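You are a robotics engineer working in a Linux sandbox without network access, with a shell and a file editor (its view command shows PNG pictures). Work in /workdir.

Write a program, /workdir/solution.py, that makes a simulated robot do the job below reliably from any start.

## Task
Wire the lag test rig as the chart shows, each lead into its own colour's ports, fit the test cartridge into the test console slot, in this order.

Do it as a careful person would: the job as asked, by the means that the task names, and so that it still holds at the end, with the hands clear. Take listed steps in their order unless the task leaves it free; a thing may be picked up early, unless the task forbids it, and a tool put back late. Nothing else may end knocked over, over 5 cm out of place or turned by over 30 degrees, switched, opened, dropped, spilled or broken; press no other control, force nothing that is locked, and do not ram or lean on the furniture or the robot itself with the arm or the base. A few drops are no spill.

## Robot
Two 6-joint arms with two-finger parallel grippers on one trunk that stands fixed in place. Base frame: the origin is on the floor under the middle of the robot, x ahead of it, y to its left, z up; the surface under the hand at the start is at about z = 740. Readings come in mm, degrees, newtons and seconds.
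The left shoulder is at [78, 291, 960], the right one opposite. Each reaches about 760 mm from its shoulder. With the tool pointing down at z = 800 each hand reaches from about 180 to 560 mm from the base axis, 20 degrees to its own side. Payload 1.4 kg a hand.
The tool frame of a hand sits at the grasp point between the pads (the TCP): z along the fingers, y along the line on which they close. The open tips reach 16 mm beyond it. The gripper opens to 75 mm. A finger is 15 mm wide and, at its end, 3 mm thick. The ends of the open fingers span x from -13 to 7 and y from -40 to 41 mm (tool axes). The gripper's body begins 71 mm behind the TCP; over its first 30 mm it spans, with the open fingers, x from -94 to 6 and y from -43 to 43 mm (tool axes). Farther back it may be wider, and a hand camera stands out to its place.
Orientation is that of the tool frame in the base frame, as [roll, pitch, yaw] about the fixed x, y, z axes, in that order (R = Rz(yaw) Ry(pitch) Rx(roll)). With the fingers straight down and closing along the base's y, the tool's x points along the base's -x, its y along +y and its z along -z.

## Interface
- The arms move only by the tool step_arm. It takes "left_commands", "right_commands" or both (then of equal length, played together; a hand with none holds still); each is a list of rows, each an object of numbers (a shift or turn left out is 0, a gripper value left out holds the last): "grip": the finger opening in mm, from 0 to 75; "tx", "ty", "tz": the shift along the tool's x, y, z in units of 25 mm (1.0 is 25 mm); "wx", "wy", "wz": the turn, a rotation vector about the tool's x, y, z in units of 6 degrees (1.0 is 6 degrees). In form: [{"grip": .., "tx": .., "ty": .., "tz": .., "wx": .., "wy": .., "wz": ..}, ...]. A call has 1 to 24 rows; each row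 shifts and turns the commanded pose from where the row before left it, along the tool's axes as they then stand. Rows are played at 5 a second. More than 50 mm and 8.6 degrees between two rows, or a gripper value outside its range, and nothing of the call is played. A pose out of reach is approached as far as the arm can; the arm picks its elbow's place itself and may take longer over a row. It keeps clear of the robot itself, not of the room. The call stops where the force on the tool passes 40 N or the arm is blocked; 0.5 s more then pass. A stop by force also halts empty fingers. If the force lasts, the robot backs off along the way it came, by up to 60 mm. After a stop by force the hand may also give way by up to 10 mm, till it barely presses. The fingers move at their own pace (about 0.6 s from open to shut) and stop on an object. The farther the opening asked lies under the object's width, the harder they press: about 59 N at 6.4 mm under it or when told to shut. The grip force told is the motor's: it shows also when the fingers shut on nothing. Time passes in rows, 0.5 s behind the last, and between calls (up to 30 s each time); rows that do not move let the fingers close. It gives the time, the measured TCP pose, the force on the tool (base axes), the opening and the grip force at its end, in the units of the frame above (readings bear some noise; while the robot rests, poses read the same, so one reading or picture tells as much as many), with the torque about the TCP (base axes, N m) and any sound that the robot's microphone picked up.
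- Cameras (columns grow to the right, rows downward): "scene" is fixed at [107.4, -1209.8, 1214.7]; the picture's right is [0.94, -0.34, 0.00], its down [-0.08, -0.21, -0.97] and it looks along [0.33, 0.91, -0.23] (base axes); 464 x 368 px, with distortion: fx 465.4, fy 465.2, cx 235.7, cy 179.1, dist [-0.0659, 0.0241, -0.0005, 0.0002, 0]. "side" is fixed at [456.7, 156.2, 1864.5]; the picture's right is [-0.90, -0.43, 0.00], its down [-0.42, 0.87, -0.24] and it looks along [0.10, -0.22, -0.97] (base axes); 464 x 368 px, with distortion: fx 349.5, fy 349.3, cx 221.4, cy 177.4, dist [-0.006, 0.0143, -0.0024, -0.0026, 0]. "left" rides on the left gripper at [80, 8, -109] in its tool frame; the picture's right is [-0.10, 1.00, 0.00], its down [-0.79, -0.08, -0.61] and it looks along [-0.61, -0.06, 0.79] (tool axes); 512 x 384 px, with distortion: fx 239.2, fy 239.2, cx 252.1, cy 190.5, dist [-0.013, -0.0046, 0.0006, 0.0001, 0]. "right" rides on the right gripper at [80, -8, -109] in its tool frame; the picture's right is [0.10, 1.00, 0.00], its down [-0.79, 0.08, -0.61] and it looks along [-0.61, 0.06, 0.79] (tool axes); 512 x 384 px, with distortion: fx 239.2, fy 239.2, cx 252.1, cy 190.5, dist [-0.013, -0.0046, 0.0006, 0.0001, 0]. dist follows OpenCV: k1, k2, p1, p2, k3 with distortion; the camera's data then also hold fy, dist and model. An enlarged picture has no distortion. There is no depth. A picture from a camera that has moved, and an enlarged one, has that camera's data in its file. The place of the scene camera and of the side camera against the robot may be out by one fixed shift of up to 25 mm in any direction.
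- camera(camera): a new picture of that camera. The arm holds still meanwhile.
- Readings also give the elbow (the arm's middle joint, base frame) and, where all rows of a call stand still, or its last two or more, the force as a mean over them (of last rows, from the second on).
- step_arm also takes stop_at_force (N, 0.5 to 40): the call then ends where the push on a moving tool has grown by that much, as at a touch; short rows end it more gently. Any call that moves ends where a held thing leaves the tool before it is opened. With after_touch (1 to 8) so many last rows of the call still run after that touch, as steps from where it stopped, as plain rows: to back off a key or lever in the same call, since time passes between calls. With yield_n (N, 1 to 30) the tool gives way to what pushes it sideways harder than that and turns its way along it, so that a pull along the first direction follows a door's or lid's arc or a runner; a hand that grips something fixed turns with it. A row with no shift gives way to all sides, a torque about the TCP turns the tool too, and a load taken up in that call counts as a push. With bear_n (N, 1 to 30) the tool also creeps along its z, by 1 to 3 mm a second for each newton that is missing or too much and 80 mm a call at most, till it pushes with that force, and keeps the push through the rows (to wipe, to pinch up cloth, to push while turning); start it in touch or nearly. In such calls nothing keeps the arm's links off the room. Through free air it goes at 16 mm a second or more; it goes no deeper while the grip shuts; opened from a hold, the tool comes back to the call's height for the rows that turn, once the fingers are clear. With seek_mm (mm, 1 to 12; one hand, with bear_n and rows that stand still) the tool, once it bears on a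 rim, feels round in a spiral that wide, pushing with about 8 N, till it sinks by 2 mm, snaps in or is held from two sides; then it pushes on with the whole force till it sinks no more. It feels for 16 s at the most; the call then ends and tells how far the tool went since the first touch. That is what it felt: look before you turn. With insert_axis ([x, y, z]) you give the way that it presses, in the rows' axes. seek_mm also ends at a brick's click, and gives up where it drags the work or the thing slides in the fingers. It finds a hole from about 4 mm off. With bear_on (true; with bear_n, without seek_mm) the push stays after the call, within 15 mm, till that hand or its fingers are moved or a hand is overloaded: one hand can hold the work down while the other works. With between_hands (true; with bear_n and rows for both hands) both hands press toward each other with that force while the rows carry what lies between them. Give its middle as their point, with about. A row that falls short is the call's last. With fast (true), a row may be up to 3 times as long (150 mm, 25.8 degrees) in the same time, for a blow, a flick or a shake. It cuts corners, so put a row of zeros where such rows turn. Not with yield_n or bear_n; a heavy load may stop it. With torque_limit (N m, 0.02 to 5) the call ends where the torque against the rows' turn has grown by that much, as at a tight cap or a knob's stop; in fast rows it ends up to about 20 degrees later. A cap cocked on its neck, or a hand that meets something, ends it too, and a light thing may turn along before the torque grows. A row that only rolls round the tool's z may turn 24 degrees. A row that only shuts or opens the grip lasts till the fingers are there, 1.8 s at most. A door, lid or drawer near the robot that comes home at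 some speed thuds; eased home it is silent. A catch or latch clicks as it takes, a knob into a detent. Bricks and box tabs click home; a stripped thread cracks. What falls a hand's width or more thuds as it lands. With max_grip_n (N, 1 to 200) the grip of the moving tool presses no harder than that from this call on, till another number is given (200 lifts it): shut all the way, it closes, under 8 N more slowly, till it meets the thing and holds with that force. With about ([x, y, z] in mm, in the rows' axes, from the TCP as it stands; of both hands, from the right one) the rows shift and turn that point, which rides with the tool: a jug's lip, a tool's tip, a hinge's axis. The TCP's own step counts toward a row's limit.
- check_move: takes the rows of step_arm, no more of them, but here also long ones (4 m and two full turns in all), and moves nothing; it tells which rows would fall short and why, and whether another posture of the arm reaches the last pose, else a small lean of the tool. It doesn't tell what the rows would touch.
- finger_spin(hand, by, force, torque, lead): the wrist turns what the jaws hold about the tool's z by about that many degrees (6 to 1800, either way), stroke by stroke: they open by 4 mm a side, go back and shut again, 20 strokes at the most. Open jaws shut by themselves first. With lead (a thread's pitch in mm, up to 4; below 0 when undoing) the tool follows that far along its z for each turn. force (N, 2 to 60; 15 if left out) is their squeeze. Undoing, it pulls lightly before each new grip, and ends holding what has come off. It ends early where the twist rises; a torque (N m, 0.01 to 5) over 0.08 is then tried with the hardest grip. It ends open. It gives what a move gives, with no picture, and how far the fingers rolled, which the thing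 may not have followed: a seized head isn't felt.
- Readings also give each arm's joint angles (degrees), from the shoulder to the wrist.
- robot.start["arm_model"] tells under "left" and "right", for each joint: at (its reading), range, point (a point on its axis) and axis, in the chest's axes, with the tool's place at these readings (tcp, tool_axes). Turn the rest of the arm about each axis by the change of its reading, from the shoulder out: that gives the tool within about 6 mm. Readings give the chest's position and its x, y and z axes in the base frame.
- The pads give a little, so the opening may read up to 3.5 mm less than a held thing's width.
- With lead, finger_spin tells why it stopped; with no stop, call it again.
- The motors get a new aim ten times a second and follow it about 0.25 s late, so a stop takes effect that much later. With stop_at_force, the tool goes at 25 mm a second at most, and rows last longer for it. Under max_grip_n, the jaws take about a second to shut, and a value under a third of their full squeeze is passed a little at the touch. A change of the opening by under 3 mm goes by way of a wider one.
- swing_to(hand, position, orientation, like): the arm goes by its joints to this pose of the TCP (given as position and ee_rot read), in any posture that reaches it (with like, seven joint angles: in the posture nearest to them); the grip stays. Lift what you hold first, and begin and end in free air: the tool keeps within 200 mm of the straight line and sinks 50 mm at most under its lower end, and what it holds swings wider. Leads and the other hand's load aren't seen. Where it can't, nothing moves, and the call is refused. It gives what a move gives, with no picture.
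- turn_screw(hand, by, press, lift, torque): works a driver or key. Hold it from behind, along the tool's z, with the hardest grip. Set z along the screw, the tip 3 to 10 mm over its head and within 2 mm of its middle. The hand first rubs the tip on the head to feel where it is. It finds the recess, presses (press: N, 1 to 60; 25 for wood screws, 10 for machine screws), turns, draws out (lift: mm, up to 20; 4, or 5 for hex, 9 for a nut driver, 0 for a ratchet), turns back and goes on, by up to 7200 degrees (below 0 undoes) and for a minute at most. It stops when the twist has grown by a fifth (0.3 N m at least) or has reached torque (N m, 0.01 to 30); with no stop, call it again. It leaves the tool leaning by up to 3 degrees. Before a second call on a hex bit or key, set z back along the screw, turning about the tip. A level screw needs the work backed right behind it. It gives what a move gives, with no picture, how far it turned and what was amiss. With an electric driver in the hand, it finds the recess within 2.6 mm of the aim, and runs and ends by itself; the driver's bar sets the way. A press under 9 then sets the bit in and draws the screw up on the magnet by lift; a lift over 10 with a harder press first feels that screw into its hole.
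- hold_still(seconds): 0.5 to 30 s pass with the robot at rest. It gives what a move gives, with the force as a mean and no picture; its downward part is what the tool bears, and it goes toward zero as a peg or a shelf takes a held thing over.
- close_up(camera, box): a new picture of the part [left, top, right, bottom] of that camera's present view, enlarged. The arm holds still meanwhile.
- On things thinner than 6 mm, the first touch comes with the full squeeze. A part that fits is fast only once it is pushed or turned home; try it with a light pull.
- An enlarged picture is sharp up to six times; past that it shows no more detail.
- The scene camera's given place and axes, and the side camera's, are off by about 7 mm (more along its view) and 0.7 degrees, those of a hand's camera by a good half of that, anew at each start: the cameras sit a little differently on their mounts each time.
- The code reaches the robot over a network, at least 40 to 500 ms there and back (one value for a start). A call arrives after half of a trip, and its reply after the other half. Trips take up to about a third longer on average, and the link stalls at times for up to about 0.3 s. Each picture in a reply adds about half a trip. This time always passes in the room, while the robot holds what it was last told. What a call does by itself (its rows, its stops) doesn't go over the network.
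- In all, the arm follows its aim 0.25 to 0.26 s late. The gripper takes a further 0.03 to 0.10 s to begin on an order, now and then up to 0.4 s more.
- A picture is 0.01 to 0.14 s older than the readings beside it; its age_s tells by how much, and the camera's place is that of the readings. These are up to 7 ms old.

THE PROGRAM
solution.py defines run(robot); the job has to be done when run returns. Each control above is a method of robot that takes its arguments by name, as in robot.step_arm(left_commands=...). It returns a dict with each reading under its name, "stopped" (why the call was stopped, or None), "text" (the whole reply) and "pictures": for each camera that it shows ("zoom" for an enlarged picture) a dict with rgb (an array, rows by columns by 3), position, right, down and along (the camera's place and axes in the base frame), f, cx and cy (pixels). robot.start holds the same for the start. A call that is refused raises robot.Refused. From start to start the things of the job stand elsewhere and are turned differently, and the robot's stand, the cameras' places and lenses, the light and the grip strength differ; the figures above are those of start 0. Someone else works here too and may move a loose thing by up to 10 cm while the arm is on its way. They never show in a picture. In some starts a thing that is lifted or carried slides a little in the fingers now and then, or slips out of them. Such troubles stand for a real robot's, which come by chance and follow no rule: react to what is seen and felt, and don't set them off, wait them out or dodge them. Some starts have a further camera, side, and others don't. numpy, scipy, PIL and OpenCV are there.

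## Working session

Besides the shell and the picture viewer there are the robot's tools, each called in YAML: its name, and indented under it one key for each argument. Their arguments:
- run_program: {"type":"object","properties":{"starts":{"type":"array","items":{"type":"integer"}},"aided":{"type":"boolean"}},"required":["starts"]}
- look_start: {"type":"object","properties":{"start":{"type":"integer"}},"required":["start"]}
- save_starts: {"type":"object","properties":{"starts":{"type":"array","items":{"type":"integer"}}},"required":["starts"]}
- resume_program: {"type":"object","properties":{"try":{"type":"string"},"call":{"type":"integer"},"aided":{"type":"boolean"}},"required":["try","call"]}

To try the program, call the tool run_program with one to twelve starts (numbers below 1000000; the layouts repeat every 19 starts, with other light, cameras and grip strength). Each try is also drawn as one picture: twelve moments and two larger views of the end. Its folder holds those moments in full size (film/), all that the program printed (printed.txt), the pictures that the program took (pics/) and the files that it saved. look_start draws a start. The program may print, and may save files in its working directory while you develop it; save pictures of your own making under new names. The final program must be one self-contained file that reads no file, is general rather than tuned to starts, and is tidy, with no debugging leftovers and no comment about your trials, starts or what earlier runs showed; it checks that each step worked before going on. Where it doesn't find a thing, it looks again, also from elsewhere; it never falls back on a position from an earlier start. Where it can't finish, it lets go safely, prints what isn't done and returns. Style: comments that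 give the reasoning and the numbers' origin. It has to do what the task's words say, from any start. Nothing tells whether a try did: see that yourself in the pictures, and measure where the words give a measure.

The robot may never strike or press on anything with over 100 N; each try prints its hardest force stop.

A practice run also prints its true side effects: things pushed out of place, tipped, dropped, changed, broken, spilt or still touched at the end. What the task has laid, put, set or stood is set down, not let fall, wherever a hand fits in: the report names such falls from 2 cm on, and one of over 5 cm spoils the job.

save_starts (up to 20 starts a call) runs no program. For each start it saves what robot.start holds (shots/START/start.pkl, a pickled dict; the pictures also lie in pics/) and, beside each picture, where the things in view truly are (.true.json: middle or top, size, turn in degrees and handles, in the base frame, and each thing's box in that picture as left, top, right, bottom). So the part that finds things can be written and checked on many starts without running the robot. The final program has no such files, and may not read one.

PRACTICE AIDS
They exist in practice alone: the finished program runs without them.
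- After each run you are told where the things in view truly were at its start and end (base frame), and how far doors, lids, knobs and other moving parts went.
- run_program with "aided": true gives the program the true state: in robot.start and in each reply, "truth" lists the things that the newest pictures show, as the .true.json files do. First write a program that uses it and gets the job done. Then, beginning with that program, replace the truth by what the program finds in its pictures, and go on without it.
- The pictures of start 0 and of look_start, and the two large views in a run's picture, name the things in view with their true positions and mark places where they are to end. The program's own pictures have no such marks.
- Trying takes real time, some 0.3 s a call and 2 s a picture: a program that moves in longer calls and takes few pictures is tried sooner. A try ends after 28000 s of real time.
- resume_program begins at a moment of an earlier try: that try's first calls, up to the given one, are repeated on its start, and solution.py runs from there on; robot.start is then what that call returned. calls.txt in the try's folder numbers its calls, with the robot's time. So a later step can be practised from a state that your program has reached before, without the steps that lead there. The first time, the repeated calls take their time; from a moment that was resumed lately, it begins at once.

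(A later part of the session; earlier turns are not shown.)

```bash
cd /workdir && cat src/n_grasp.py src/h_scene.py src/f_plug.py
```

```text
# ------------------------------------------------------------------------------ planning a grasp
CABLE_RADIUS = 2.5
# back: how far behind the pin's tip; point (tool frame) goes on target; entry: where the shut
# fingers go down first, to part the raised cables; direct: the plug can be put in from this hold.
Grasp = collections.namedtuple("Grasp", "cost arm back point target axes opening entry direct")


def worst(values):
    """The third largest value, so that a stray point or two don't count."""
    return np.sort(np.r_[0, 0, 0, values])[-3]


class LeadEnd:
    """One plug with the first stretch of its cable, and everything else that lies around it."""

    def __init__(self, place, scene, colour, plug):
        self.place, self.rig, self.colour, self.plug = place, place.rig, colour, plug
        points, colours = scene.cables
        self.line = trace(plug, points[colours == colour])
        distance, back = cKDTree(self.line * [1, 1, 0.5]).query(points * [1, 1, 0.5])
        own = (distance < np.where(back < 52, 7.5, 4)) & ((colours == colour) | (back < 19) & (distance < 4.5))
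        self.others, self.colours = points[~own], colours[~own]
        for index in place.plugged:
            if norm(self.rig.port(index) - self.line[7]) > 12:
                self.others = np.vstack([self.others, place.plugged_line(index)])
                self.colours = np.r_[self.colours, [PORTS[index][0]] * len(place.plugged_line(index))]

    def top(self, points, within):
        """The height of the highest other cable near these points, or the bench's."""
        return self.rig.bench + worst(self.others[plan_distance(self.others, points) < within, 2] - self.rig.bench)

    def crowding(self, target, yaw, pitch, top, opening):
        """What other cables cost a grasp of something whose top is that far over target, and its entry.

        Low ones must lie outside the open fingers. Raised ones can be pushed aside, the less easily
        the nearer they are to their ports.
        """
        ahead, aside, up = ((self.others - target) @ rot(yaw * Z)).T
        height, (rear, front) = up + PLUG_RADIUS, np.tan(np.radians([pitch, 41 - pitch]))
        swept = (height > 0.5) & (ahead > -8 - rear * height) & (ahead < 11 + front * height) & (abs(aside) < 45)
        outside = opening / 2 + 3 + 0.15 * height + 1
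        cost, high = 3 * worst(ramp(outside - abs(aside), -2, 3)[swept & (up < top + 3.5)]), swept & (up >= top + 3.5)
        if not worst((outside + 3 - abs(aside))[high]):
            return cost, None
        entries, aside = np.arange(-26, 27, 2.0)[:, None], aside[high]
        pushed = np.maximum(outside[high] - np.sign(aside - entries) * aside, 0)
        stiffness = 1 + 4 * ramp(self.rig.local(self.others[high])[:, 0], -70, -35)
        costs = [3 * worst(ramp(abs(aside - entry), 10, 4.5)) + worst(push * stiffness) / 50 + abs(entry[0]) / 200
                 for entry, push in zip(entries, pushed)]
        entry = entries[np.argmin(costs)] * level(yaw + 90) + (top + 1.5 + PLUG_RADIUS) * Z
        return cost + min(costs), target + entry

    def winding(self, back, index):
        """The cost of carrying the plug over a wired cable that it passes under close behind the fingers."""
        distance, along = cKDTree(self.line[:, :2]).query(self.others[:, :2])
        over = (distance < 3) & (along > back) & (self.others[:, 2] > self.line[along, 2] + 2)
        costs = []
        for point, colour, at in zip(self.others[over], self.colours[over], along[over]):
            ports = [self.rig.port(i) for i in ports_of(colour) if i in self.place.plugged]
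            if ports:
                across = np.cross(Z, min(ports, key=lambda port: norm(port - point)) - point)
                sides = (np.array([self.line[back], self.rig.port(index)]) - point) @ unit(across)
                costs.append(ramp(-sides[0] * np.sign(sides[1]), -2, 4) * ramp(at - back, 110, 30))
        return 1.5 * worst(costs)

    def grasps(self, index, backs, postures):
        """The grasps at those places behind the tip, for either arm, with what they cost so far."""
        able = {arm: self.place.serves(arm, index) for arm in self.rig.arms}
        for back in backs:
            spot, yaw = self.line[back], heading(self.line[back - 6] - self.line[back + 6])
            radius = np.interp(back - 7, [37.4, 41.5, 51.4], [PLUG_RADIUS, 4.3, CABLE_RADIUS])
            base = self.winding(back, index) + 0.012 * abs(back - HOLD_AT)
            for (left, right), (pitch, turn, extra) in itertools.product([(4, 4), (1.7, 4), (4, 1.7), (2, 2)], postures):
                target = np.r_[spot[:2], max(spot[2], self.rig.bench + PLUG_RADIUS)] + (left - right) / 2 * level(yaw + 90)
                opening, fits = 2 * radius + left + right, not extra and 29 <= back <= 40
                pitch += fits * np.clip(self.plug[4] - np.clip(self.plug[4], -2, 2), -25, 12)
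                cost, entry = self.crowding(target, yaw + turn, pitch, spot[2] + radius - target[2], opening)
                cost += base + extra + 0.06 * (8 - left - right)
                for arm in self.rig.arms:
                    direct, far = fits and able[arm], arm is not self.place.nearer(self.rig.port(index))
                    yield Grasp(cost + 0.9 * (not direct) + 0.1 * far, arm, back, pads(pitch), target,
                                hand_axes(pitch, yaw + turn), opening, entry, direct)

    def best_grasp(self, index, backs=(31, 34, 29, 37, 40, 24, 46, 60, 70, 80, 90, 100),
                   postures=((PITCH, 0, 0), (10, 0, 0.1), (40, 0, 0.2), (PITCH, 180, 0.3), (5, 180, 0.3))):
        """The cheapest grasp that is in reach and leaves the hand room; None if there is none."""
        best, reached = None, {}
        for grasp in sorted(self.grasps(index, backs, postures), key=lambda grasp: grasp.cost):
            if best and best.cost <= grasp.cost:
                break
            p, r = putting(grasp.point, grasp.target, grasp.axes)
            key = (grasp.arm, grasp.back, r.tobytes())
            if key not in reached:
                reached[key] = grasp.arm.reaches(p - 4 * X, r) and self.place.room(p, r, 10) > 3
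            room = self.place.room(p, r, grasp.opening) if reached[key] else 0
            if room > 3:
                grasp = grasp._replace(cost=grasp.cost + 0.6 * ramp(room, 10, 3))
                best = grasp if not best or grasp.cost < best.cost else best
        return best

    def way_out(self, grasp):
        """The level shift that draws the part ahead of the fingers out from under other leads."""
        front, start = self.line[:grasp.back - 8:3], grasp.target if grasp.entry is None else grasp.entry
        above = self.others[self.others[:, 2] > front[:, 2].mean() + 2]
        shifts = grid(0 * X, -X, np.arange(0.0, 90, 6), Y, np.arange(-54.0, 55, 6)).reshape(-1, 3)
        shifts = shifts @ rot(heading(self.line[0] - self.line[grasp.back + 10]) * Z).T
        paths = start + (grasp.target + shifts - start)[:, None] * np.linspace(0, 1, 16)[:, None]
        covered = ramp(plan_distance(front + shifts[:, None], above), 10, 5).max(1)
        hit = ramp(plan_distance(paths, self.others[self.others[:, 2] > grasp.target[2] - 2]), 8, 3).max(1)
        near_fronts = ramp(self.rig.local(front[0] + shifts)[:, 0], -14, -4) + (shifts[:, 0] > 1)
        return shifts[(norm(shifts) / 60 + 2.5 * covered + 1.5 * hit + 3 * near_fronts).argmin()]

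    def free_spot(self, index, grasp):
        """Where to lay the plug so that it can be taken directly, and the hand's pose for that."""
        rig, plug, spots = self.rig, self.plug, []
        other_ports = np.array([-at for other, (_, at) in enumerate(PORTS) if other != index])
        wired_end = [-PORTS[other][1] for other in ports_of(self.colour) if other in self.place.plugged]
        for x, y, share in itertools.product(range(-150, -75, 10), range(-126, 127, 7), (0, 0.5, 1)):
            y += rig.local(plug[:3])[1]
            spot = np.r_[rig.world([x, y, PLUG_RADIUS]), share * wrap(plug[3])]
            cost = (norm(spot[:3] - plug[:3]) + norm(spot[:3] - rig.port(index)) + 2 * abs(spot[3])) / 250
            cost += ramp(abs(other_ports - y).min(), 30, 10) * ramp(x, -120, -70) + 9 * (y > 10)
            # Close beside its wired end, the stiff cable pushes a plug forward again.
            spots.append((cost + sum(ramp(abs(y - end), 150, 50) for end in wired_end), spot))
        bodies = np.array([spot[:3] + patch(range(0, 61, 6), [0]) @ rot(spot[3] * Z).T for _, spot in spots])
        crowded = 2.5 * ramp(plan_distance(bodies, self.others).min(1), 24, 6)
        helpers, options = [arm for arm in rig.arms if self.place.serves(arm, index)], []
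        for cost, spot in sorted(((cost + more, spot) for (cost, spot), more in zip(spots, crowded)), key=lambda s: s[0]):
            if options and cost >= min(option[0] for option in options):
                break
            turn = rot((spot[3] - plug[3]) * Z)
            pose = putting(grasp.point, spot[:3] + turn @ (grasp.target - plug[:3]) * [1, 1, 0], turn @ grasp.axes)
            later = putting(PADS, spot[:3] + 5 * X, hand_axes(PITCH, spot[3]))
            if grasp.arm.reaches(*pose) and self.place.room(*pose, 22) > 8:
                options.append((cost + 3 * (not any(arm.reaches(*later) for arm in helpers)), spot, pose))
        if not options:
            raise Failed(f"there is no room to lay the {self.colour} plug")
        return min(options, key=lambda option: option[0])[1:]


# ------------------------------------------------------------------ the leads in three dimensions
class Scene:
    """The leads about a point, from pictures of one hand's camera taken from different places.

    The leads are stiff: wired ones hang in the air, and so may a loose plug. One picture will do
    only while everything still lies on the bench.
    """

    def __init__(self, place, centre, pictures):
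        self.plugged, self.centre, self.pictures = place.plugged, centre, pictures
        self.rig = rig = place.rig
        self.maps, self.bare = [], []           # by picture and colour: where it is, and surely is not
        rings = [rig.port(index) + 10 * CIRCLE for index in range(len(PORTS))]
        for picture in pictures:
            rig.align(picture, self.plugged)
            maps, clear = colour_maps(rig.balanced(picture), picture.focal[0] / 250), picture.clear(2)
            # The rings would pass for leads, and so would the dark or pale fronts for black or white.
            tops, fronts = (1 - picture.cover(rings + [rig.world(box_corners((-2, -690, z), (200, 50, 70)))], 0)
                            for z in (48, 0))
            seen = {colour: clear * (tops if colour in HUES else fronts) for colour in COLOURS}
            self.maps.append({colour: maps[colour] * seen[colour] for colour in COLOURS})
            free = 1 - np.max(list(self.maps[-1].values()), 0)
            self.bare.append({colour: free * seen[colour] for colour in COLOURS})

    def shows(self, colour, points):
        """For a two-dimensional array of points: 1 where all pictures show that colour, -1 where none can."""
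        return np.mean([picture.sample(picture.project(points), maps[colour] - bare[colour])
                        for picture, maps, bare in zip(self.pictures, self.maps, self.bare)], 0)

    def views(self, colour):
        """The pictures, each with a mask of what is not hidden by the fingers or another lead."""
        return [(picture, picture.clear(1) * (np.max([maps[c] for c in HUES if c != colour], 0) < 0.9))
                for picture, maps in zip(self.pictures, self.maps)]

    def loose_plugs(self, colour):
        """The plugs of that colour that are in no port, surest first."""
        rig, heights, found = self.rig, np.arange(0, 66, 1.5), []
        along = rig.local(self.centre)[1] + np.arange(-230, 230, 1.5)
        region = rig.world(grid(PLUG_RADIUS * Z, X, np.arange(-340, 30, 1.5), Y, along[along > -PORTS[-1][1] - 150]))
        spread = [4, 4, 4, 8, 12] if len(self.pictures) > 1 else [4, 4, 1.5, 6, 3]
        wired = [piece for index in ports_of(colour) if index in self.plugged
                 for piece in plug_pieces(rig.port(index) + self.plugged[index] * X, rig.axes)]

        def body(plug):
            return plug[:3] + patch(range(20, 41, 4), (-4, 0, 4)) @ plug_axes(*plug[3:]).T

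        for picture, maps in zip(self.pictures, self.maps):
            own = maps[colour] * (1 - picture.cover(wired, 2 * picture.scale(self.centre)))
            for score, plug in find_plugs(picture, own, maps["yellow"], region):
                # Slide it up the line of sight till the other pictures show it too.
                ray = (picture.eye - plug[:3]) / (picture.eye - plug[:3])[2]
                agreed = self.shows(colour, body(plug) + heights[:, None, None] * ray).mean(1)
                plug[:3] += heights[(agreed - heights / 300).argmax()] * ray
                if agreed.max() > 0.2 and all(sure < 2.2 or norm(plug[:3] - other[:3]) > 9 for sure, other in found):
                    fit = Fit(self.views(colour), lying, plug_outline, plug, spread, 3)
                    score += fit.share() + self.shows(colour, body(fit.values)[None]).mean() / 2
                    log("  plug", colour, rig.local(fit.values[:3]), fit.values[3:], score, fit.share(), lvl=2)  # DEV
                    # Plugs score 2.4, or 1.8 under other leads; bundles of cable 1.6 at most.
                    if score > 1.7 and fit.share() > 0.55 and not self.in_a_port(fit.values):
                        found.append((score, fit.values))
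        plugs = [plug for _, plug in sorted(found, key=lambda item: -item[0])]
        return [plug for k, plug in enumerate(plugs)
                if all(norm((plug[:3] - other[:3]) @ plug_axes(*other[3:]) / [30, 9, 15]) > 1 for other in plugs[:k])]

    def in_a_port(self, plug):
        return any(norm((plug[:3] - self.rig.port(index) + 20 * X) / [12, 4, 5]) < 1 for index in range(len(PORTS)))

    def depth_in(self, index):
        """How deep a plug's pin is in that port; None if no plug of its colour shows there."""
        def place(_, values):
            return self.rig.port(index) + self.rig.axes @ values, self.rig.axes

        def edges(picture, tip, axes):
            points, normals, parts = plug_outline(picture, tip, axes)
            return points[parts >= BODY], normals[parts >= BODY], parts[parts >= BODY]

        colour = PORTS[index][0]
        fit = max((Fit(self.views(colour), place, edges, [depth, 0, 0], [4, 0.7, 0.5], 2.5)
                   for depth in (PIN_LENGTH, 10, 6)), key=Fit.share)
        rear = self.rig.port(index) + grid(fit.values, -X, np.arange(30.0, 51), Y, np.array([-1.5, 1.5]))
        log("  port", index, fit.values, fit.share(), self.shows(colour, rear).mean(), lvl=2)  # DEV
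        # A plug scores 1 or more, an empty port 0.4 at most.
        return fit.values[0] if fit.share() + self.shows(colour, rear).mean() / 2 > 0.72 else None

    def cables(self):
        """Points on all leads but for the wired plugs, and each one's colour.

        A point belongs to a lead if all three pictures show its colour there, or two do and it is
        hidden in the third. On each of the first picture's lines of sight the best match is taken.
        """
        x, y, _ = self.rig.local(self.centre)
        plan = grid(y * Y, X, np.arange(x - 130, min(x + 140, 0), 2), Y, np.arange(-160.0, 160, 2))
        feet, heights, eye = self.rig.world(plan.reshape(-1, 1, 3)), np.arange(1.5, 66, 1.5), self.pictures[0].eye
        points = feet + heights[:, None] * (eye - feet) / (eye[2] - self.rig.bench)
        pixels, found = [picture.project(points) for picture in self.pictures], []
        for colour in COLOURS:
            match = -heights / 300              # in doubt, a cable lies low
            for picture, maps, bare, at in zip(self.pictures, self.maps, self.bare, pixels):
                own = sum(share * cv2.GaussianBlur(maps[colour], (0, 0), blur * picture.scale(self.centre))
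                          for share, blur in ((0.85, 1.0), (0.3, 4.0)))
                match = match + np.maximum(picture.sample(at, own), 0.45 * (1 - picture.sample(at, bare[colour])))
            best = points[range(len(points)), match.argmax(1)][match.max(1) > 2.1]
            for index in set(ports_of(colour)) & set(self.plugged):
                best = best[np.any(abs(best - self.rig.port(index))[:, :2] > [40, 14], axis=1)]
            found.append(best)
        return np.vstack(found), np.repeat(COLOURS, list(map(len, found)))


def trace(plug, cable):
    """A lead's middle line, by the millimetre from the plug's tip back, given points of its cable."""
    tip, axes = lying(None, plug)
    line, way = list(tip - np.arange(52)[:, None] * axes[:, 0]), -axes[:, 0]
    while len(line) < 120:
        end = line[-1] + 4 * way
        near = cable[norm((cable - end) * [1, 1, 0.6]) < 4.5]
        step = unit((near.mean(0) + end) / 2 - line[-1]) if len(near) else way
        line += list(line[-1] + np.arange(1, 5)[:, None] * step)
        way = unit(way + step)
    return np.array(line)


# ---------------------------------------------------------------------------------------- plugs
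# A plug as (distance behind the pin's tip, radius): pin, gold collar, body, strain relief.
PIN, COLLAR, BODY, RELIEF = range(4)
PIN_LENGTH, PLUG_RADIUS = 14.0, 5.8
PLUG = [[(0, 0.3), (0.55, 1.05), (1.8, 1.63), (14, 1.63)],
        [(14, 4.1), (17.7, 4.1)],
        [(17.7, 5.1), (18.8, 5.8), (37.4, 5.8), (41.5, 4.57)],
        [(41.5, 4.0), (51.4, 2.76)]]
CIRCLE = np.array([[0, np.cos(a), np.sin(a)] for a in np.radians(np.arange(0, 360, 10))])
PLUG_PIECES = [np.vstack([radius * CIRCLE - back * X for back, radius in part]) for part in PLUG]
# The fingers' front edges slope by 41 degrees. Raised by this pitch, and holding the body this far
# behind the pin's tip, they pass a casing's upper edge by 4 mm when the plug is home.
PITCH, HOLD_AT = 28.0, 31.0
FINGERTIP = np.array([5.2, 0, 14.7])
LEVEL_IN_HAND = hand_axes(PITCH).T              # a level plug's axes in the tool frame


def pads(pitch):
    """The middle of the pads' line on a plug's body, when the fingertips touch the bench."""
    return FINGERTIP + hand_axes(pitch).T @ [3.5, 0, PLUG_RADIUS]


PADS = pads(PITCH)


def plug_axes(yaw, rise=0.0):
    return rot(yaw * Z) @ rot(-rise * Y)


def plug_pieces(tip, axes):
    return [tip + piece @ axes.T for piece in PLUG_PIECES]


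def plug_outline(picture, tip, axes):
    return outline(picture, plug_pieces(tip, axes), 3.0)


def lying(_, values):
    """Tip and axes of a plug from: the place where it is to be held (3), heading, rise."""
    axes = plug_axes(*values[3:])
    return values[:3] + HOLD_AT * axes[:, 0], axes


def in_hand(values):
    """Tip and axes, in the tool frame, of a plug that lies that far off the intended hold."""
    tip, axes = lying(None, values)
    return PADS + LEVEL_IN_HAND @ tip, LEVEL_IN_HAND @ axes


def held(picture, values):
    tip, axes = in_hand(values)
    return picture.from_tool(tip), picture.tool @ axes


def patch(backs, sides):
    """Level points that far behind a plug's tip and to its sides, from where it is to be held."""
    return np.array([(HOLD_AT - back, side, 0) for back in backs for side in sides], float)


def find_plugs(picture, own, gold, region):
    """Rough poses (as for lying) of plugs in a colour's map among a level grid of points, best first.

    A plug is a thick piece of its colour with bare flanks, the cable behind and gold ahead.
    """
    thick = cv2.GaussianBlur(picture.sample(picture.project(region), own), (0, 0), 2)
    thick -= cv2.GaussianBlur(thick, (0, 0), 9)
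    spots = region[thick > max(0.25, np.sort(thick, None)[-600])]
    if not len(spots):
        return []
    yaws = np.arange(-180, 180, 7.5)
    turns = np.array([rot(yaw * Z) for yaw in yaws])

    def mean(image, backs, sides):
        points = spots[:, None, None] + patch(backs, sides) @ turns.transpose(0, 2, 1)
        values = picture.sample(picture.project(points.reshape(len(spots), -1, 3)), image)
        return values.reshape(points.shape[:3]).mean(2)

    flanks = [mean(own, (20, 28, 36, 44), [side]) for side in (-9, 9)]
    score = (0.7 * mean(own, (20, 25, 30, 35, 38), (-4.5, -3, 3, 4.5)) + 0.3 * mean(own, (43, 48, 54, 60), [0])
             - 0.3 * np.maximum(*flanks) - 0.7 * np.minimum(*flanks)
             - 0.3 * mean(own, (2, 7, 11), (-3, 0, 3)) + 0.1 * mean(gold, (14, 16), (-2, 0, 2)))
    found = []
    while score.max() > 0.55 and len(found) < 4:
        spot, turn = np.unravel_index(score.argmax(), score.shape)
        found.append((score.max(), np.r_[spots[spot], yaws[turn], 0]))
        offset = (spots - spots[spot]) @ turns[turn]
        score[(abs(offset[:, 0]) < 22) & (abs(offset[:, 1]) < 8)] = 0
    return found
```

```bash
cd /workdir && cat src/p_wire.py
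```

```text
# --------------------------------------------------------------------------------------- wiring
WIGGLE, NOD = np.array([0, 0, 0, 0, 2.5, 0]), np.array([0, 0.8, 0, 0, 0, 0])     # about friction's size
LIGHT_TOUCH = np.array([0, 0, 0, -2.2, 0, 0])   # the wrist's pitch alone then presses with 1 N
MOST_LEAD = 138.0           # a command 150 mm from the hand stops the arm as blocked
HOME = 11.5                 # a pin is 14 mm deep when home, and 9.5 at most before the port's catch


class Wiring:
    def __init__(self, place):
        self.place, self.rig = place, place.rig
        self.loose = {colour: [] for colour in COLOURS}     # where the loose plugs were last seen
        self.covers = collections.Counter()                 # (upper, lower): a loose lead on another
        self.lost = set()                                   # leads that were looked for in vain
        self.made_way = set()                               # ports before which room has been made

    # ---- finding
    def open_ports(self, colour):
        return [index for index in ports_of(colour) if index not in self.place.plugged]

    def take_stock(self, arm):
        """Note the plugs in that arm's half of the bench, and the leads that lie on or by them."""
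        for y in (110, -90):
            point = self.rig.world([-125, self.place.middle(arm) + arm.sign * y, 0])
            self.place.face(arm, point, 320)
            scene = Scene(self.place, point, [self.place.zoom(arm, point, 2)])
            for colour in COLOURS:
                for plug in scene.loose_plugs(colour)[:2]:
                    if len(self.loose[colour]) < 2 and all(norm(plug[:2] - known[:2]) > 12 for known in self.loose[colour]):
                        self.loose[colour].append(plug)
                        near = plug[:3] + patch(range(0, 42, 2), range(-14, 15)) @ rot(plug[3] * Z).T
                        for other in set(COLOURS) - {colour}:
                            self.covers[other, colour] += 10 * (scene.shows(other, near[None]) > 0.3).mean()

    def pairs(self, colour):
        """The lead's loose plugs, each with its port: the left one goes left, so as not to twist it."""
        plugs, ports = self.loose[colour], self.open_ports(colour)
        if len(plugs) == 2:
            left = rot(90 * Z) @ (level(plugs[0][3]) + level(plugs[1][3]) + 0.5 * X)
            return list(zip(sorted(plugs, key=lambda plug: -plug[:3] @ left), ports))
        return [(plug, min(ports, key=lambda index: norm(self.rig.port(index) - plug[:3]))) for plug in plugs if ports]

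    def order(self):
        """The order of leads in which the wired ones are least in the way of the rest."""
        def hinders(first, later):
            # A wired lead is a U, 185 mm deep, whose bend stays near where it lay.
            ends = np.array([-PORTS[index][1] for index in ports_of(first)])
            bends = [self.rig.local(plug[:3] - 160 * level(plug[3]))[1] for plug in self.loose[first]]
            bend = np.clip(np.mean(bends + [ends.mean()]), ends[1] - 20, ends[0] + 20)
            xs, cost = np.linspace(-185, 0, 60), self.covers[later, first]
            for end, (plug, index) in itertools.product(ends, self.pairs(later)):
                ys = end + (bend - end) * ramp(xs, -40, -185) ** 1.6
                at, tail = (self.rig.local(plug[:3] - back * level(plug[3])) for back in (0, 90))
                cost += (1 + ramp(at[0], -110, -50)) / (1 + (np.hypot(xs - at[0], ys - at[1]).min() / 20) ** 3)
                # Worst is a plug that has to be carried over a cable that its own passes under.
                sides = np.array([point[1] - np.interp(point[0], xs, ys) for point in (at, tail)])
                sides *= np.sign(-PORTS[index][1] - end)
                cost += 3 * ramp(sides[0], 10, -10) * ramp(sides[1], -20, 10) * ramp(at[0], -190, -160)
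            return cost

        cost = {pair: hinders(*pair) for pair in itertools.permutations(COLOURS, 2)}
        return min(itertools.permutations(COLOURS),
                   key=lambda order: sum(map(cost.get, itertools.combinations(order, 2))))

    def locate(self, colour):
        """Look for the lead's loose plugs: where they were, at its ports, then ever farther off."""
        before_ports = self.rig.world([-100, -np.mean([PORTS[i][1] for i in ports_of(colour)]), PLUG_RADIUS])
        known, count = self.loose[colour], len(self.open_ports(colour))
        points = [np.r_[np.mean(known, 0)[:2], before_ports[2]]] if known else []
        for point in points + [before_ports + [x, y, 0] for x, y in [(20, 0), (-110, 0), (-30, -150), (-30, 150)]]:
            for _ in range(2):
                point = self.rig.world(np.clip(self.rig.local(point), [-240, -720, 0], [-60, 10, PLUG_RADIUS]))
                scene = self.place.look_around(point)
                plugs = scene.loose_plugs(colour)[:count]
                if not plugs or norm(np.mean(plugs, 0)[:2] - point[:2]) < 70:
                    break
                point = np.mean(plugs, 0)[:3]
            if plugs:
                # A plug that is hidden just now is taken to lie where it did.
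                known = sorted(known, key=lambda old: -norm(old[:3] - plugs[0][:3]))
                self.loose[colour] = (plugs + known * (len(known) == 2))[:count]
                return [LeadEnd(self.place, scene, colour, plug) for plug in plugs]
        self.lost.add(colour)
        raise Failed(f"no loose {colour} plug is to be seen")

    def choose(self, colour):
        """Which plug goes next, into which port, and by which grasp."""
        ends, choices = self.locate(colour), []
        pairs = self.pairs(colour)
        for end, (k, (plug, index)) in itertools.product(ends, enumerate(pairs)):
            grasp = end.best_grasp(index) if plug is end.plug else None
            if grasp:
                # The other plug stays put only if this one goes away from it; else it is pushed to the fronts.
                apart = (1 - 2 * k) * (self.rig.port(index) - pairs[k - 1][0][:3])[1]
                choices.append((grasp.cost + 1.5 * ramp(apart, 150, -20), end, index, grasp))
        if not choices:
            raise Failed(f"neither hand gets at the {colour} plug")
        return min(choices, key=lambda choice: choice[0])[1:]

    # ---- picking up and laying down
    def lower(self, grasp, target):
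        """Line the fingers up over the target, then go straight down."""
        arm, point = grasp.arm, grasp.point
        weights = np.diag([0.5, 1, 0.15]) @ rot((90 - heading(grasp.axes[:, 1])) * Z)
        arm.settle(point, np.r_[target[:2], arm.where(point)[2]], grasp.axes, 1.0, weights, 4)
        arm.shift((target - arm.where(point)) * Z, step=6, rest=3)
        if (arm.where(point) - target)[2] > 3:  # the soft wrist gives way to a mere brush with a cable
            log("short", weights @ (arm.where(point) - target) / [0.5, 1, 0.15])  # DEV
            arm.shift(target - arm.where(point), step=2, rest=3)
        log("down", weights @ (arm.where(point) - target) / [0.5, 1, 0.15])  # DEV

    def pick(self, end, grasp):
        arm, point, axes, plug = grasp.arm, grasp.point, grasp.axes, end.plug
        log("PLUG", end.colour, arm.side, self.rig.local(plug[:3]), plug[3:], "cost", grasp.cost, grasp.direct, grasp.back, grasp.opening, None if grasp.entry is None else (grasp.entry - grasp.target) @ axes[:, 1])  # DEV
        height = max(grasp.target[2] + 20, end.top(grasp.target[None], 45) + 15)
        self.place.travel(arm, putting(point, np.r_[grasp.target[:2], height], axes), grip=grasp.opening)
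        # A last look from close by: is it still there, and how far to the side?
        picture = self.place.zoom(arm, plug[:3], 4)
        fit = Fit([(picture, picture.clear(1))], lying, plug_outline, plug, [3, 3, 2, 5, 4], 4)
        shift = (fit.values[:3] - plug[:3]) @ rot(plug[3] * Z)
        log("hover", shift, fit.values[3] - plug[3], fit.share(), len(fit.parts))  # DEV
        if len(fit.parts) > 60 and (fit.share() < 0.45 or norm(shift) > 9):
            raise Failed(f"the {end.colour} plug no longer shows where it lay")
        aside = (fit.values[:3] - plug[:3]) * (fit.share() > 0.55)
        # Too low a grasp does no harm; from too high a one the round body slips out.
        aside[2] = max(aside[2] - 1.5, self.rig.bench + PLUG_RADIUS - grasp.target[2])
        if grasp.entry is not None:
            arm.move(putting(point, np.r_[grasp.entry[:2], height] + aside, axes), grip=1, step=8)
            self.lower(grasp, grasp.entry + aside)
            arm.move(putting(point, np.r_[grasp.target[:2], grasp.entry[2]] + aside, axes), step=5, rest=1)
            arm.grip(grasp.opening)
            self.place.zoom(arm, grasp.target, 3)  # DEV
        self.lower(grasp, grasp.target + aside - 0.5 * Z)
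        arm.grip(0)
        log("closed", arm.gap)  # DEV
        if arm.gap < 0.8:
            raise Failed(f"the fingers shut beside the {end.colour} plug")

    def lift(self, end, grasp, goal):
        """Draw the plug out from under other leads, and raise it over all that lies on its way."""
        way_out = end.way_out(grasp)
        top = end.top(np.linspace(grasp.target, goal, 12), 45)
        rise = np.clip(top + 22, self.rig.bench + 36, self.rig.bench + 80) - grasp.target[2]
        log("lift", way_out, rise)  # DEV
        grasp.arm.shift(4 * Z, way_out + 5 * Z, way_out + max(rise, 8) * Z, step=12)

    def lay_anew(self, end, index, grasp):
        """Put the lifted plug on a free spot, from where it can be taken directly."""
        spot, (p, r) = end.free_spot(index, grasp)
        log("lay anew", self.rig.local(spot[:3]), spot[3])  # DEV
        grasp.arm.move((np.r_[p[:2], grasp.arm.pose()[0][2]], r), (p + Z, r), step=14)
        end.plug[:4] = spot
        self.place.let_go(grasp.arm)

    def make_way(self, colour):
        """Lay back the other leads' plugs that lie right before this lead's ports."""
        for index, other in itertools.product(self.open_ports(colour), COLOURS):
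            def in_the_way(plug):
                return norm((plug[:2] - self.rig.port(index)[:2]) / [85, 26]) < 1

            if other != colour and (index, other) not in self.made_way and any(map(in_the_way, self.loose[other])):
                self.made_way.add((index, other))
                log("MAKE WAY", index, other)  # DEV
                for end in [end for end in self.locate(other) if in_the_way(end.plug)][:1]:
                    goal = next(port for plug, port in self.pairs(other) if plug is end.plug)
                    grasp = end.best_grasp(goal)
                    if grasp:
                        self.pick(end, grasp)
                        self.lift(end, grasp, grasp.target - 60 * X)
                        self.lay_anew(end, goal, grasp)

    # ---- the plug in the fingers
    def pin_picture(self, arm, hold):
        tip, axes = in_hand(hold)
        picture = self.place.zoom(arm, arm.where(tip - 8 * axes[:, 0]), 5)
        picture.gap = 2 * PLUG_RADIUS           # the pads give, so the opening reads too small
        return picture

    def measure_hold(self, picture, hold, reach=3.0):
        """How the plug lies in the fingers; if it isn't as expected, it may have slid or turned."""
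        view = [(picture, picture.clear(0.4))]
        fit = Fit(view, held, plug_outline, hold, [4, 0.7, 3, 2, 8], reach)
        if fit.share() < 0.72:
            fit = max([fit] + [Fit(view, held, plug_outline, [hold[0] + x, 0, z, 0, rise], [4, 0.7, 3, 2, 8], 3)
                               for x in (-6, 0, 6) for z in (-3, 2) for rise in (-12, 0, 12)], key=Fit.share)
        log("hold", fit.values, fit.share(), fit.share(PIN))  # DEV
        return fit.values if fit.share() > 0.55 else None

    def snagged(self, picture, colour, hold):
        """Whether another lead shows across the held plug's body; it would be dragged and kinked."""
        body = picture.cover(plug_pieces(*held(picture, hold))[BODY:], 0) * picture.clear(0.5) > 0
        rgb = cv2.GaussianBlur(self.rig.balanced(picture), (0, 0), 3)
        if colour in HUES:
            share = (hue_strength(rgb, HUES[colour])[body] < 0.12).mean()
        else:
            share = (np.max([hue_strength(rgb, hue)[body] for hue in HUES.values()], 0) > 0.35).mean()
        log("snag", share)  # DEV
        return share > 0.15

    # ---- plugging in
    def depth(self, arm, index, tip):
        return (arm.where(tip) - self.rig.port(index)) @ self.rig.axes[:, 0]

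    def aim(self, arm, index, hold):
        """From one picture: the hold, the tip's place from the hole's middle, and, supposing that
        the pin's round end rests on the front, how far off the hole it does."""
        picture, inward = self.pin_picture(arm, hold), self.rig.axes[:, 0]
        seen = self.measure_hold(picture, hold, 1.5)
        if seen is None:
            raise Failed("the plug does not show between the fingers")
        # Against the port's rings the pin's end is uncertain, so only a real slide is taken over.
        hold = seen if norm(in_hand(seen)[0] - in_hand(hold)[0]) > 1.2 else hold
        tip, axes = held(picture, hold)
        hole = self.rig.fit_ring(picture, index, picture.clear(0.3, plug_pieces(tip, axes)), 3.5)
        log("  noring" if hole is None else "  ring ok", lvl=2)  # DEV
        hole = self.rig.port(index) if hole is None else hole
        ray = tip - 1.6 * axes[:, 0] - picture.eye
        resting = picture.eye + ray * ((hole - picture.eye) @ inward - 1.6) / (ray @ inward)
        return hold, tip - hole, resting + 1.6 * inward - hole

    def touch(self, arm, index, hold):
        """Line the pin up and swing it onto the hole by the wrist's pitch alone; returns the hold.

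        With all other joints stuck in their friction, this swing is exact and meets the front softly.
        It raises the plug's nose by 3 degrees, so the plug starts that much nose down.
        """
        tip, inward = in_hand(hold)[0], self.rig.axes[:, 0]
        axes = rot(3 * self.rig.axes[:, 1]) @ self.place.home_pose(index, hold)[1]
        lever = -arm.jacobian(arm.q, tip)[:3, 3]
        swing = unit(lever)
        start = -0.1 * inward - 7 * swing + 0.3 * Z
        arm.move(putting(tip, self.rig.port(index) + start, axes), step=7, rest=3)
        hold, offset, _ = self.aim(arm, index, hold)
        tip = in_hand(hold)[0]
        hole = arm.where(tip) - offset
        arm.settle(tip, hole + start, arm.pose()[1], 0.8, np.eye(3) - 0.85 * np.outer(swing, swing), 6)
        angle = ((hole - arm.where(tip)) @ swing + 1) / norm(lever)
        step = LIGHT_TOUCH - angle * np.eye(6)[3]
        arm.play([arm.at_rest + share * step for share in (0.5, 0.75, 1)], rest=1)
        return hold

    def push_home(self, arm, index, tip):
        """Press harder and harder, shaking the joints out of their friction, till the port snaps."""
        arm.heard = ""
        for force in (8, 11, 13, 15, 17, 19, 21, 23):
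            command = arm.pressing(tip, force * self.rig.axes[:, 0], 3, 1)
            excess = max(1, norm(arm.forward(command)[0] - arm.forward(arm.q)[0]) / MOST_LEAD)
            command = arm.q + (command - arm.q) / excess
            arm.ease_to(command, [command + NOD, command - np.roll(NOD, 1), command])
            log("push", force, (arm.where(tip) - self.rig.port(index)) @ self.rig.axes, arm.heard)  # DEV
            if "snap" in arm.heard or self.depth(arm, index, tip) < 2.5 or excess > 1.15:
                break
        depth = PIN_LENGTH if "snap" in arm.heard else min(self.depth(arm, index, tip), HOME - 1)
        if depth > 5:
            self.place.plugged[index] = depth
            arm.ease_to(arm.at_rest)
            self.place.let_go(arm)

    def plug_in(self, arm, index, hold):
        before, axes = self.place.home_pose(index, hold, -18)
        arm.move((np.r_[before[:2], max(before[2], arm.pose()[0][2])], axes), step=20, rest=1)
        for _ in range(5):
            hold = self.touch(arm, index, hold)
            for _ in range(3):
                # The hole's chamfer takes the pin from 2 mm off; a sideways wiggle widens that.
                tip = in_hand(hold)[0]
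                command = arm.pressing(tip, 4.5 * self.rig.axes[:, 0])
                arm.ease_to(command, [command + side * WIGGLE + nod * NOD for side in (1, -1) for nod in (0, 1)]
                            + [command])
                log("feel", (arm.where(tip) - self.rig.port(index)) @ self.rig.axes)  # DEV
                if self.depth(arm, index, tip) > 1:
                    self.push_home(arm, index, tip)
                if index in self.place.plugged:
                    return
                arm.ease_to(arm.at_rest + LIGHT_TOUCH)
                hold, offset, miss = self.aim(arm, index, hold)
                log("MISS", offset @ self.rig.axes, miss @ self.rig.axes)  # DEV
                if norm(miss) > 3:              # outside the raised rim, over which it won't slide
                    break
                # Slide the pin along the front, by elbow and wrist, till it drops into the hole.
                step = np.zeros(6)
                step[2:5] = np.linalg.lstsq(arm.jacobian(arm.q, in_hand(hold)[0])[:3, 2:5], -miss, rcond=0.05)[0]
                step *= abs(step) > [9, 9, 0.2, 0, 0.1, 9]
                command = arm.at_rest + LIGHT_TOUCH + np.sign(step) * [0, 0, 1.1, 0, 1.4, 0]
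                arm.play([command + step / 2, command + step], rest=1)
            arm.ease_to(arm.at_rest - LIGHT_TOUCH)
            arm.move(self.place.home_pose(index, hold, -20), step=10)
        raise Failed("the pin does not find its hole")

    def next_plug(self, colour):
        """Take one loose plug of that lead and plug it in, or lay it where that can be done."""
        end, index, grasp = self.choose(colour)
        log("PORT", index)  # DEV
        arm, hold = grasp.arm, np.array([grasp.back - HOLD_AT, 0, 0, 0, 0])
        self.pick(end, grasp)
        self.lift(end, grasp, self.rig.port(index) - 40 * X)
        picture = self.pin_picture(arm, hold)
        hold = self.measure_hold(picture, hold) if grasp.direct else None
        if hold is not None and self.snagged(picture, colour, hold):
            raise Failed("another lead has come up with the plug")
        if hold is None or not self.place.serves(arm, index, hold) or self.place.room(*self.place.home_pose(index, hold), 12) < 0.5:
            return self.lay_anew(end, index, grasp)
        self.plug_in(arm, index, hold)
        self.loose[colour] = [other for other in self.loose[colour] if other is not end.plug]

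    def check(self, indices):
        """See which of these ports hold their plug, and push home any plug that sticks halfway."""
        scene = self.place.look_around(np.mean([self.rig.port(index) for index in indices], 0) - 45 * X)
        for index in indices:
            depth = scene.depth_in(index)
            log("CHECK", index, depth)  # DEV
            # The pictures give the depth to a millimetre; in doubt it counts whether the port snapped.
            limit = HOME - 1 if self.place.plugged.pop(index, 0) > HOME else HOME + 1
            if depth is not None:
                self.place.plugged[index] = PIN_LENGTH if depth > limit else min(depth, HOME - 1)
        for index in indices:
            depth = self.place.plugged.get(index, HOME)
            if depth < HOME:
                # With the hand lying flatter the soft wrist has a shorter lever, and presses harder.
                tip = self.rig.port(index) + depth * self.rig.axes[:, 0]
                end = LeadEnd(self.place, scene, PORTS[index][0], np.r_[tip - HOLD_AT * self.rig.axes[:, 0], self.rig.pose[3], 0])
                grasp = end.best_grasp(index, (31, 34), [(44, 0, 0)])
                if grasp:
                    self.pick(end, grasp)
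                    p, r = grasp.arm.pose()
                    self.push_home(grasp.arm, index, (tip - p) @ r)

    def missing(self):
        return [index for index in range(len(PORTS)) if self.place.plugged.get(index, 0) < HOME]

    def wire_all(self):
        order = self.order()
        log("ORDER", order, [len(v) for v in self.loose.values()])  # DEV
        for _ in range(3):
            self.lost.clear()
            for colour in order:
                for _ in range(7):
                    if self.open_ports(colour) and colour not in self.lost:
                        ckpt(self, colour)  # DEV
                        self.place.attempt(self.make_way, colour)
                        self.place.attempt(self.next_plug, colour)
            for group in (range(10, 14), range(7, 10), range(4, 7), range(4)):
                ckpt(self, None)  # DEV
                self.place.attempt(self.check, group)
            if not self.missing():
                return
```

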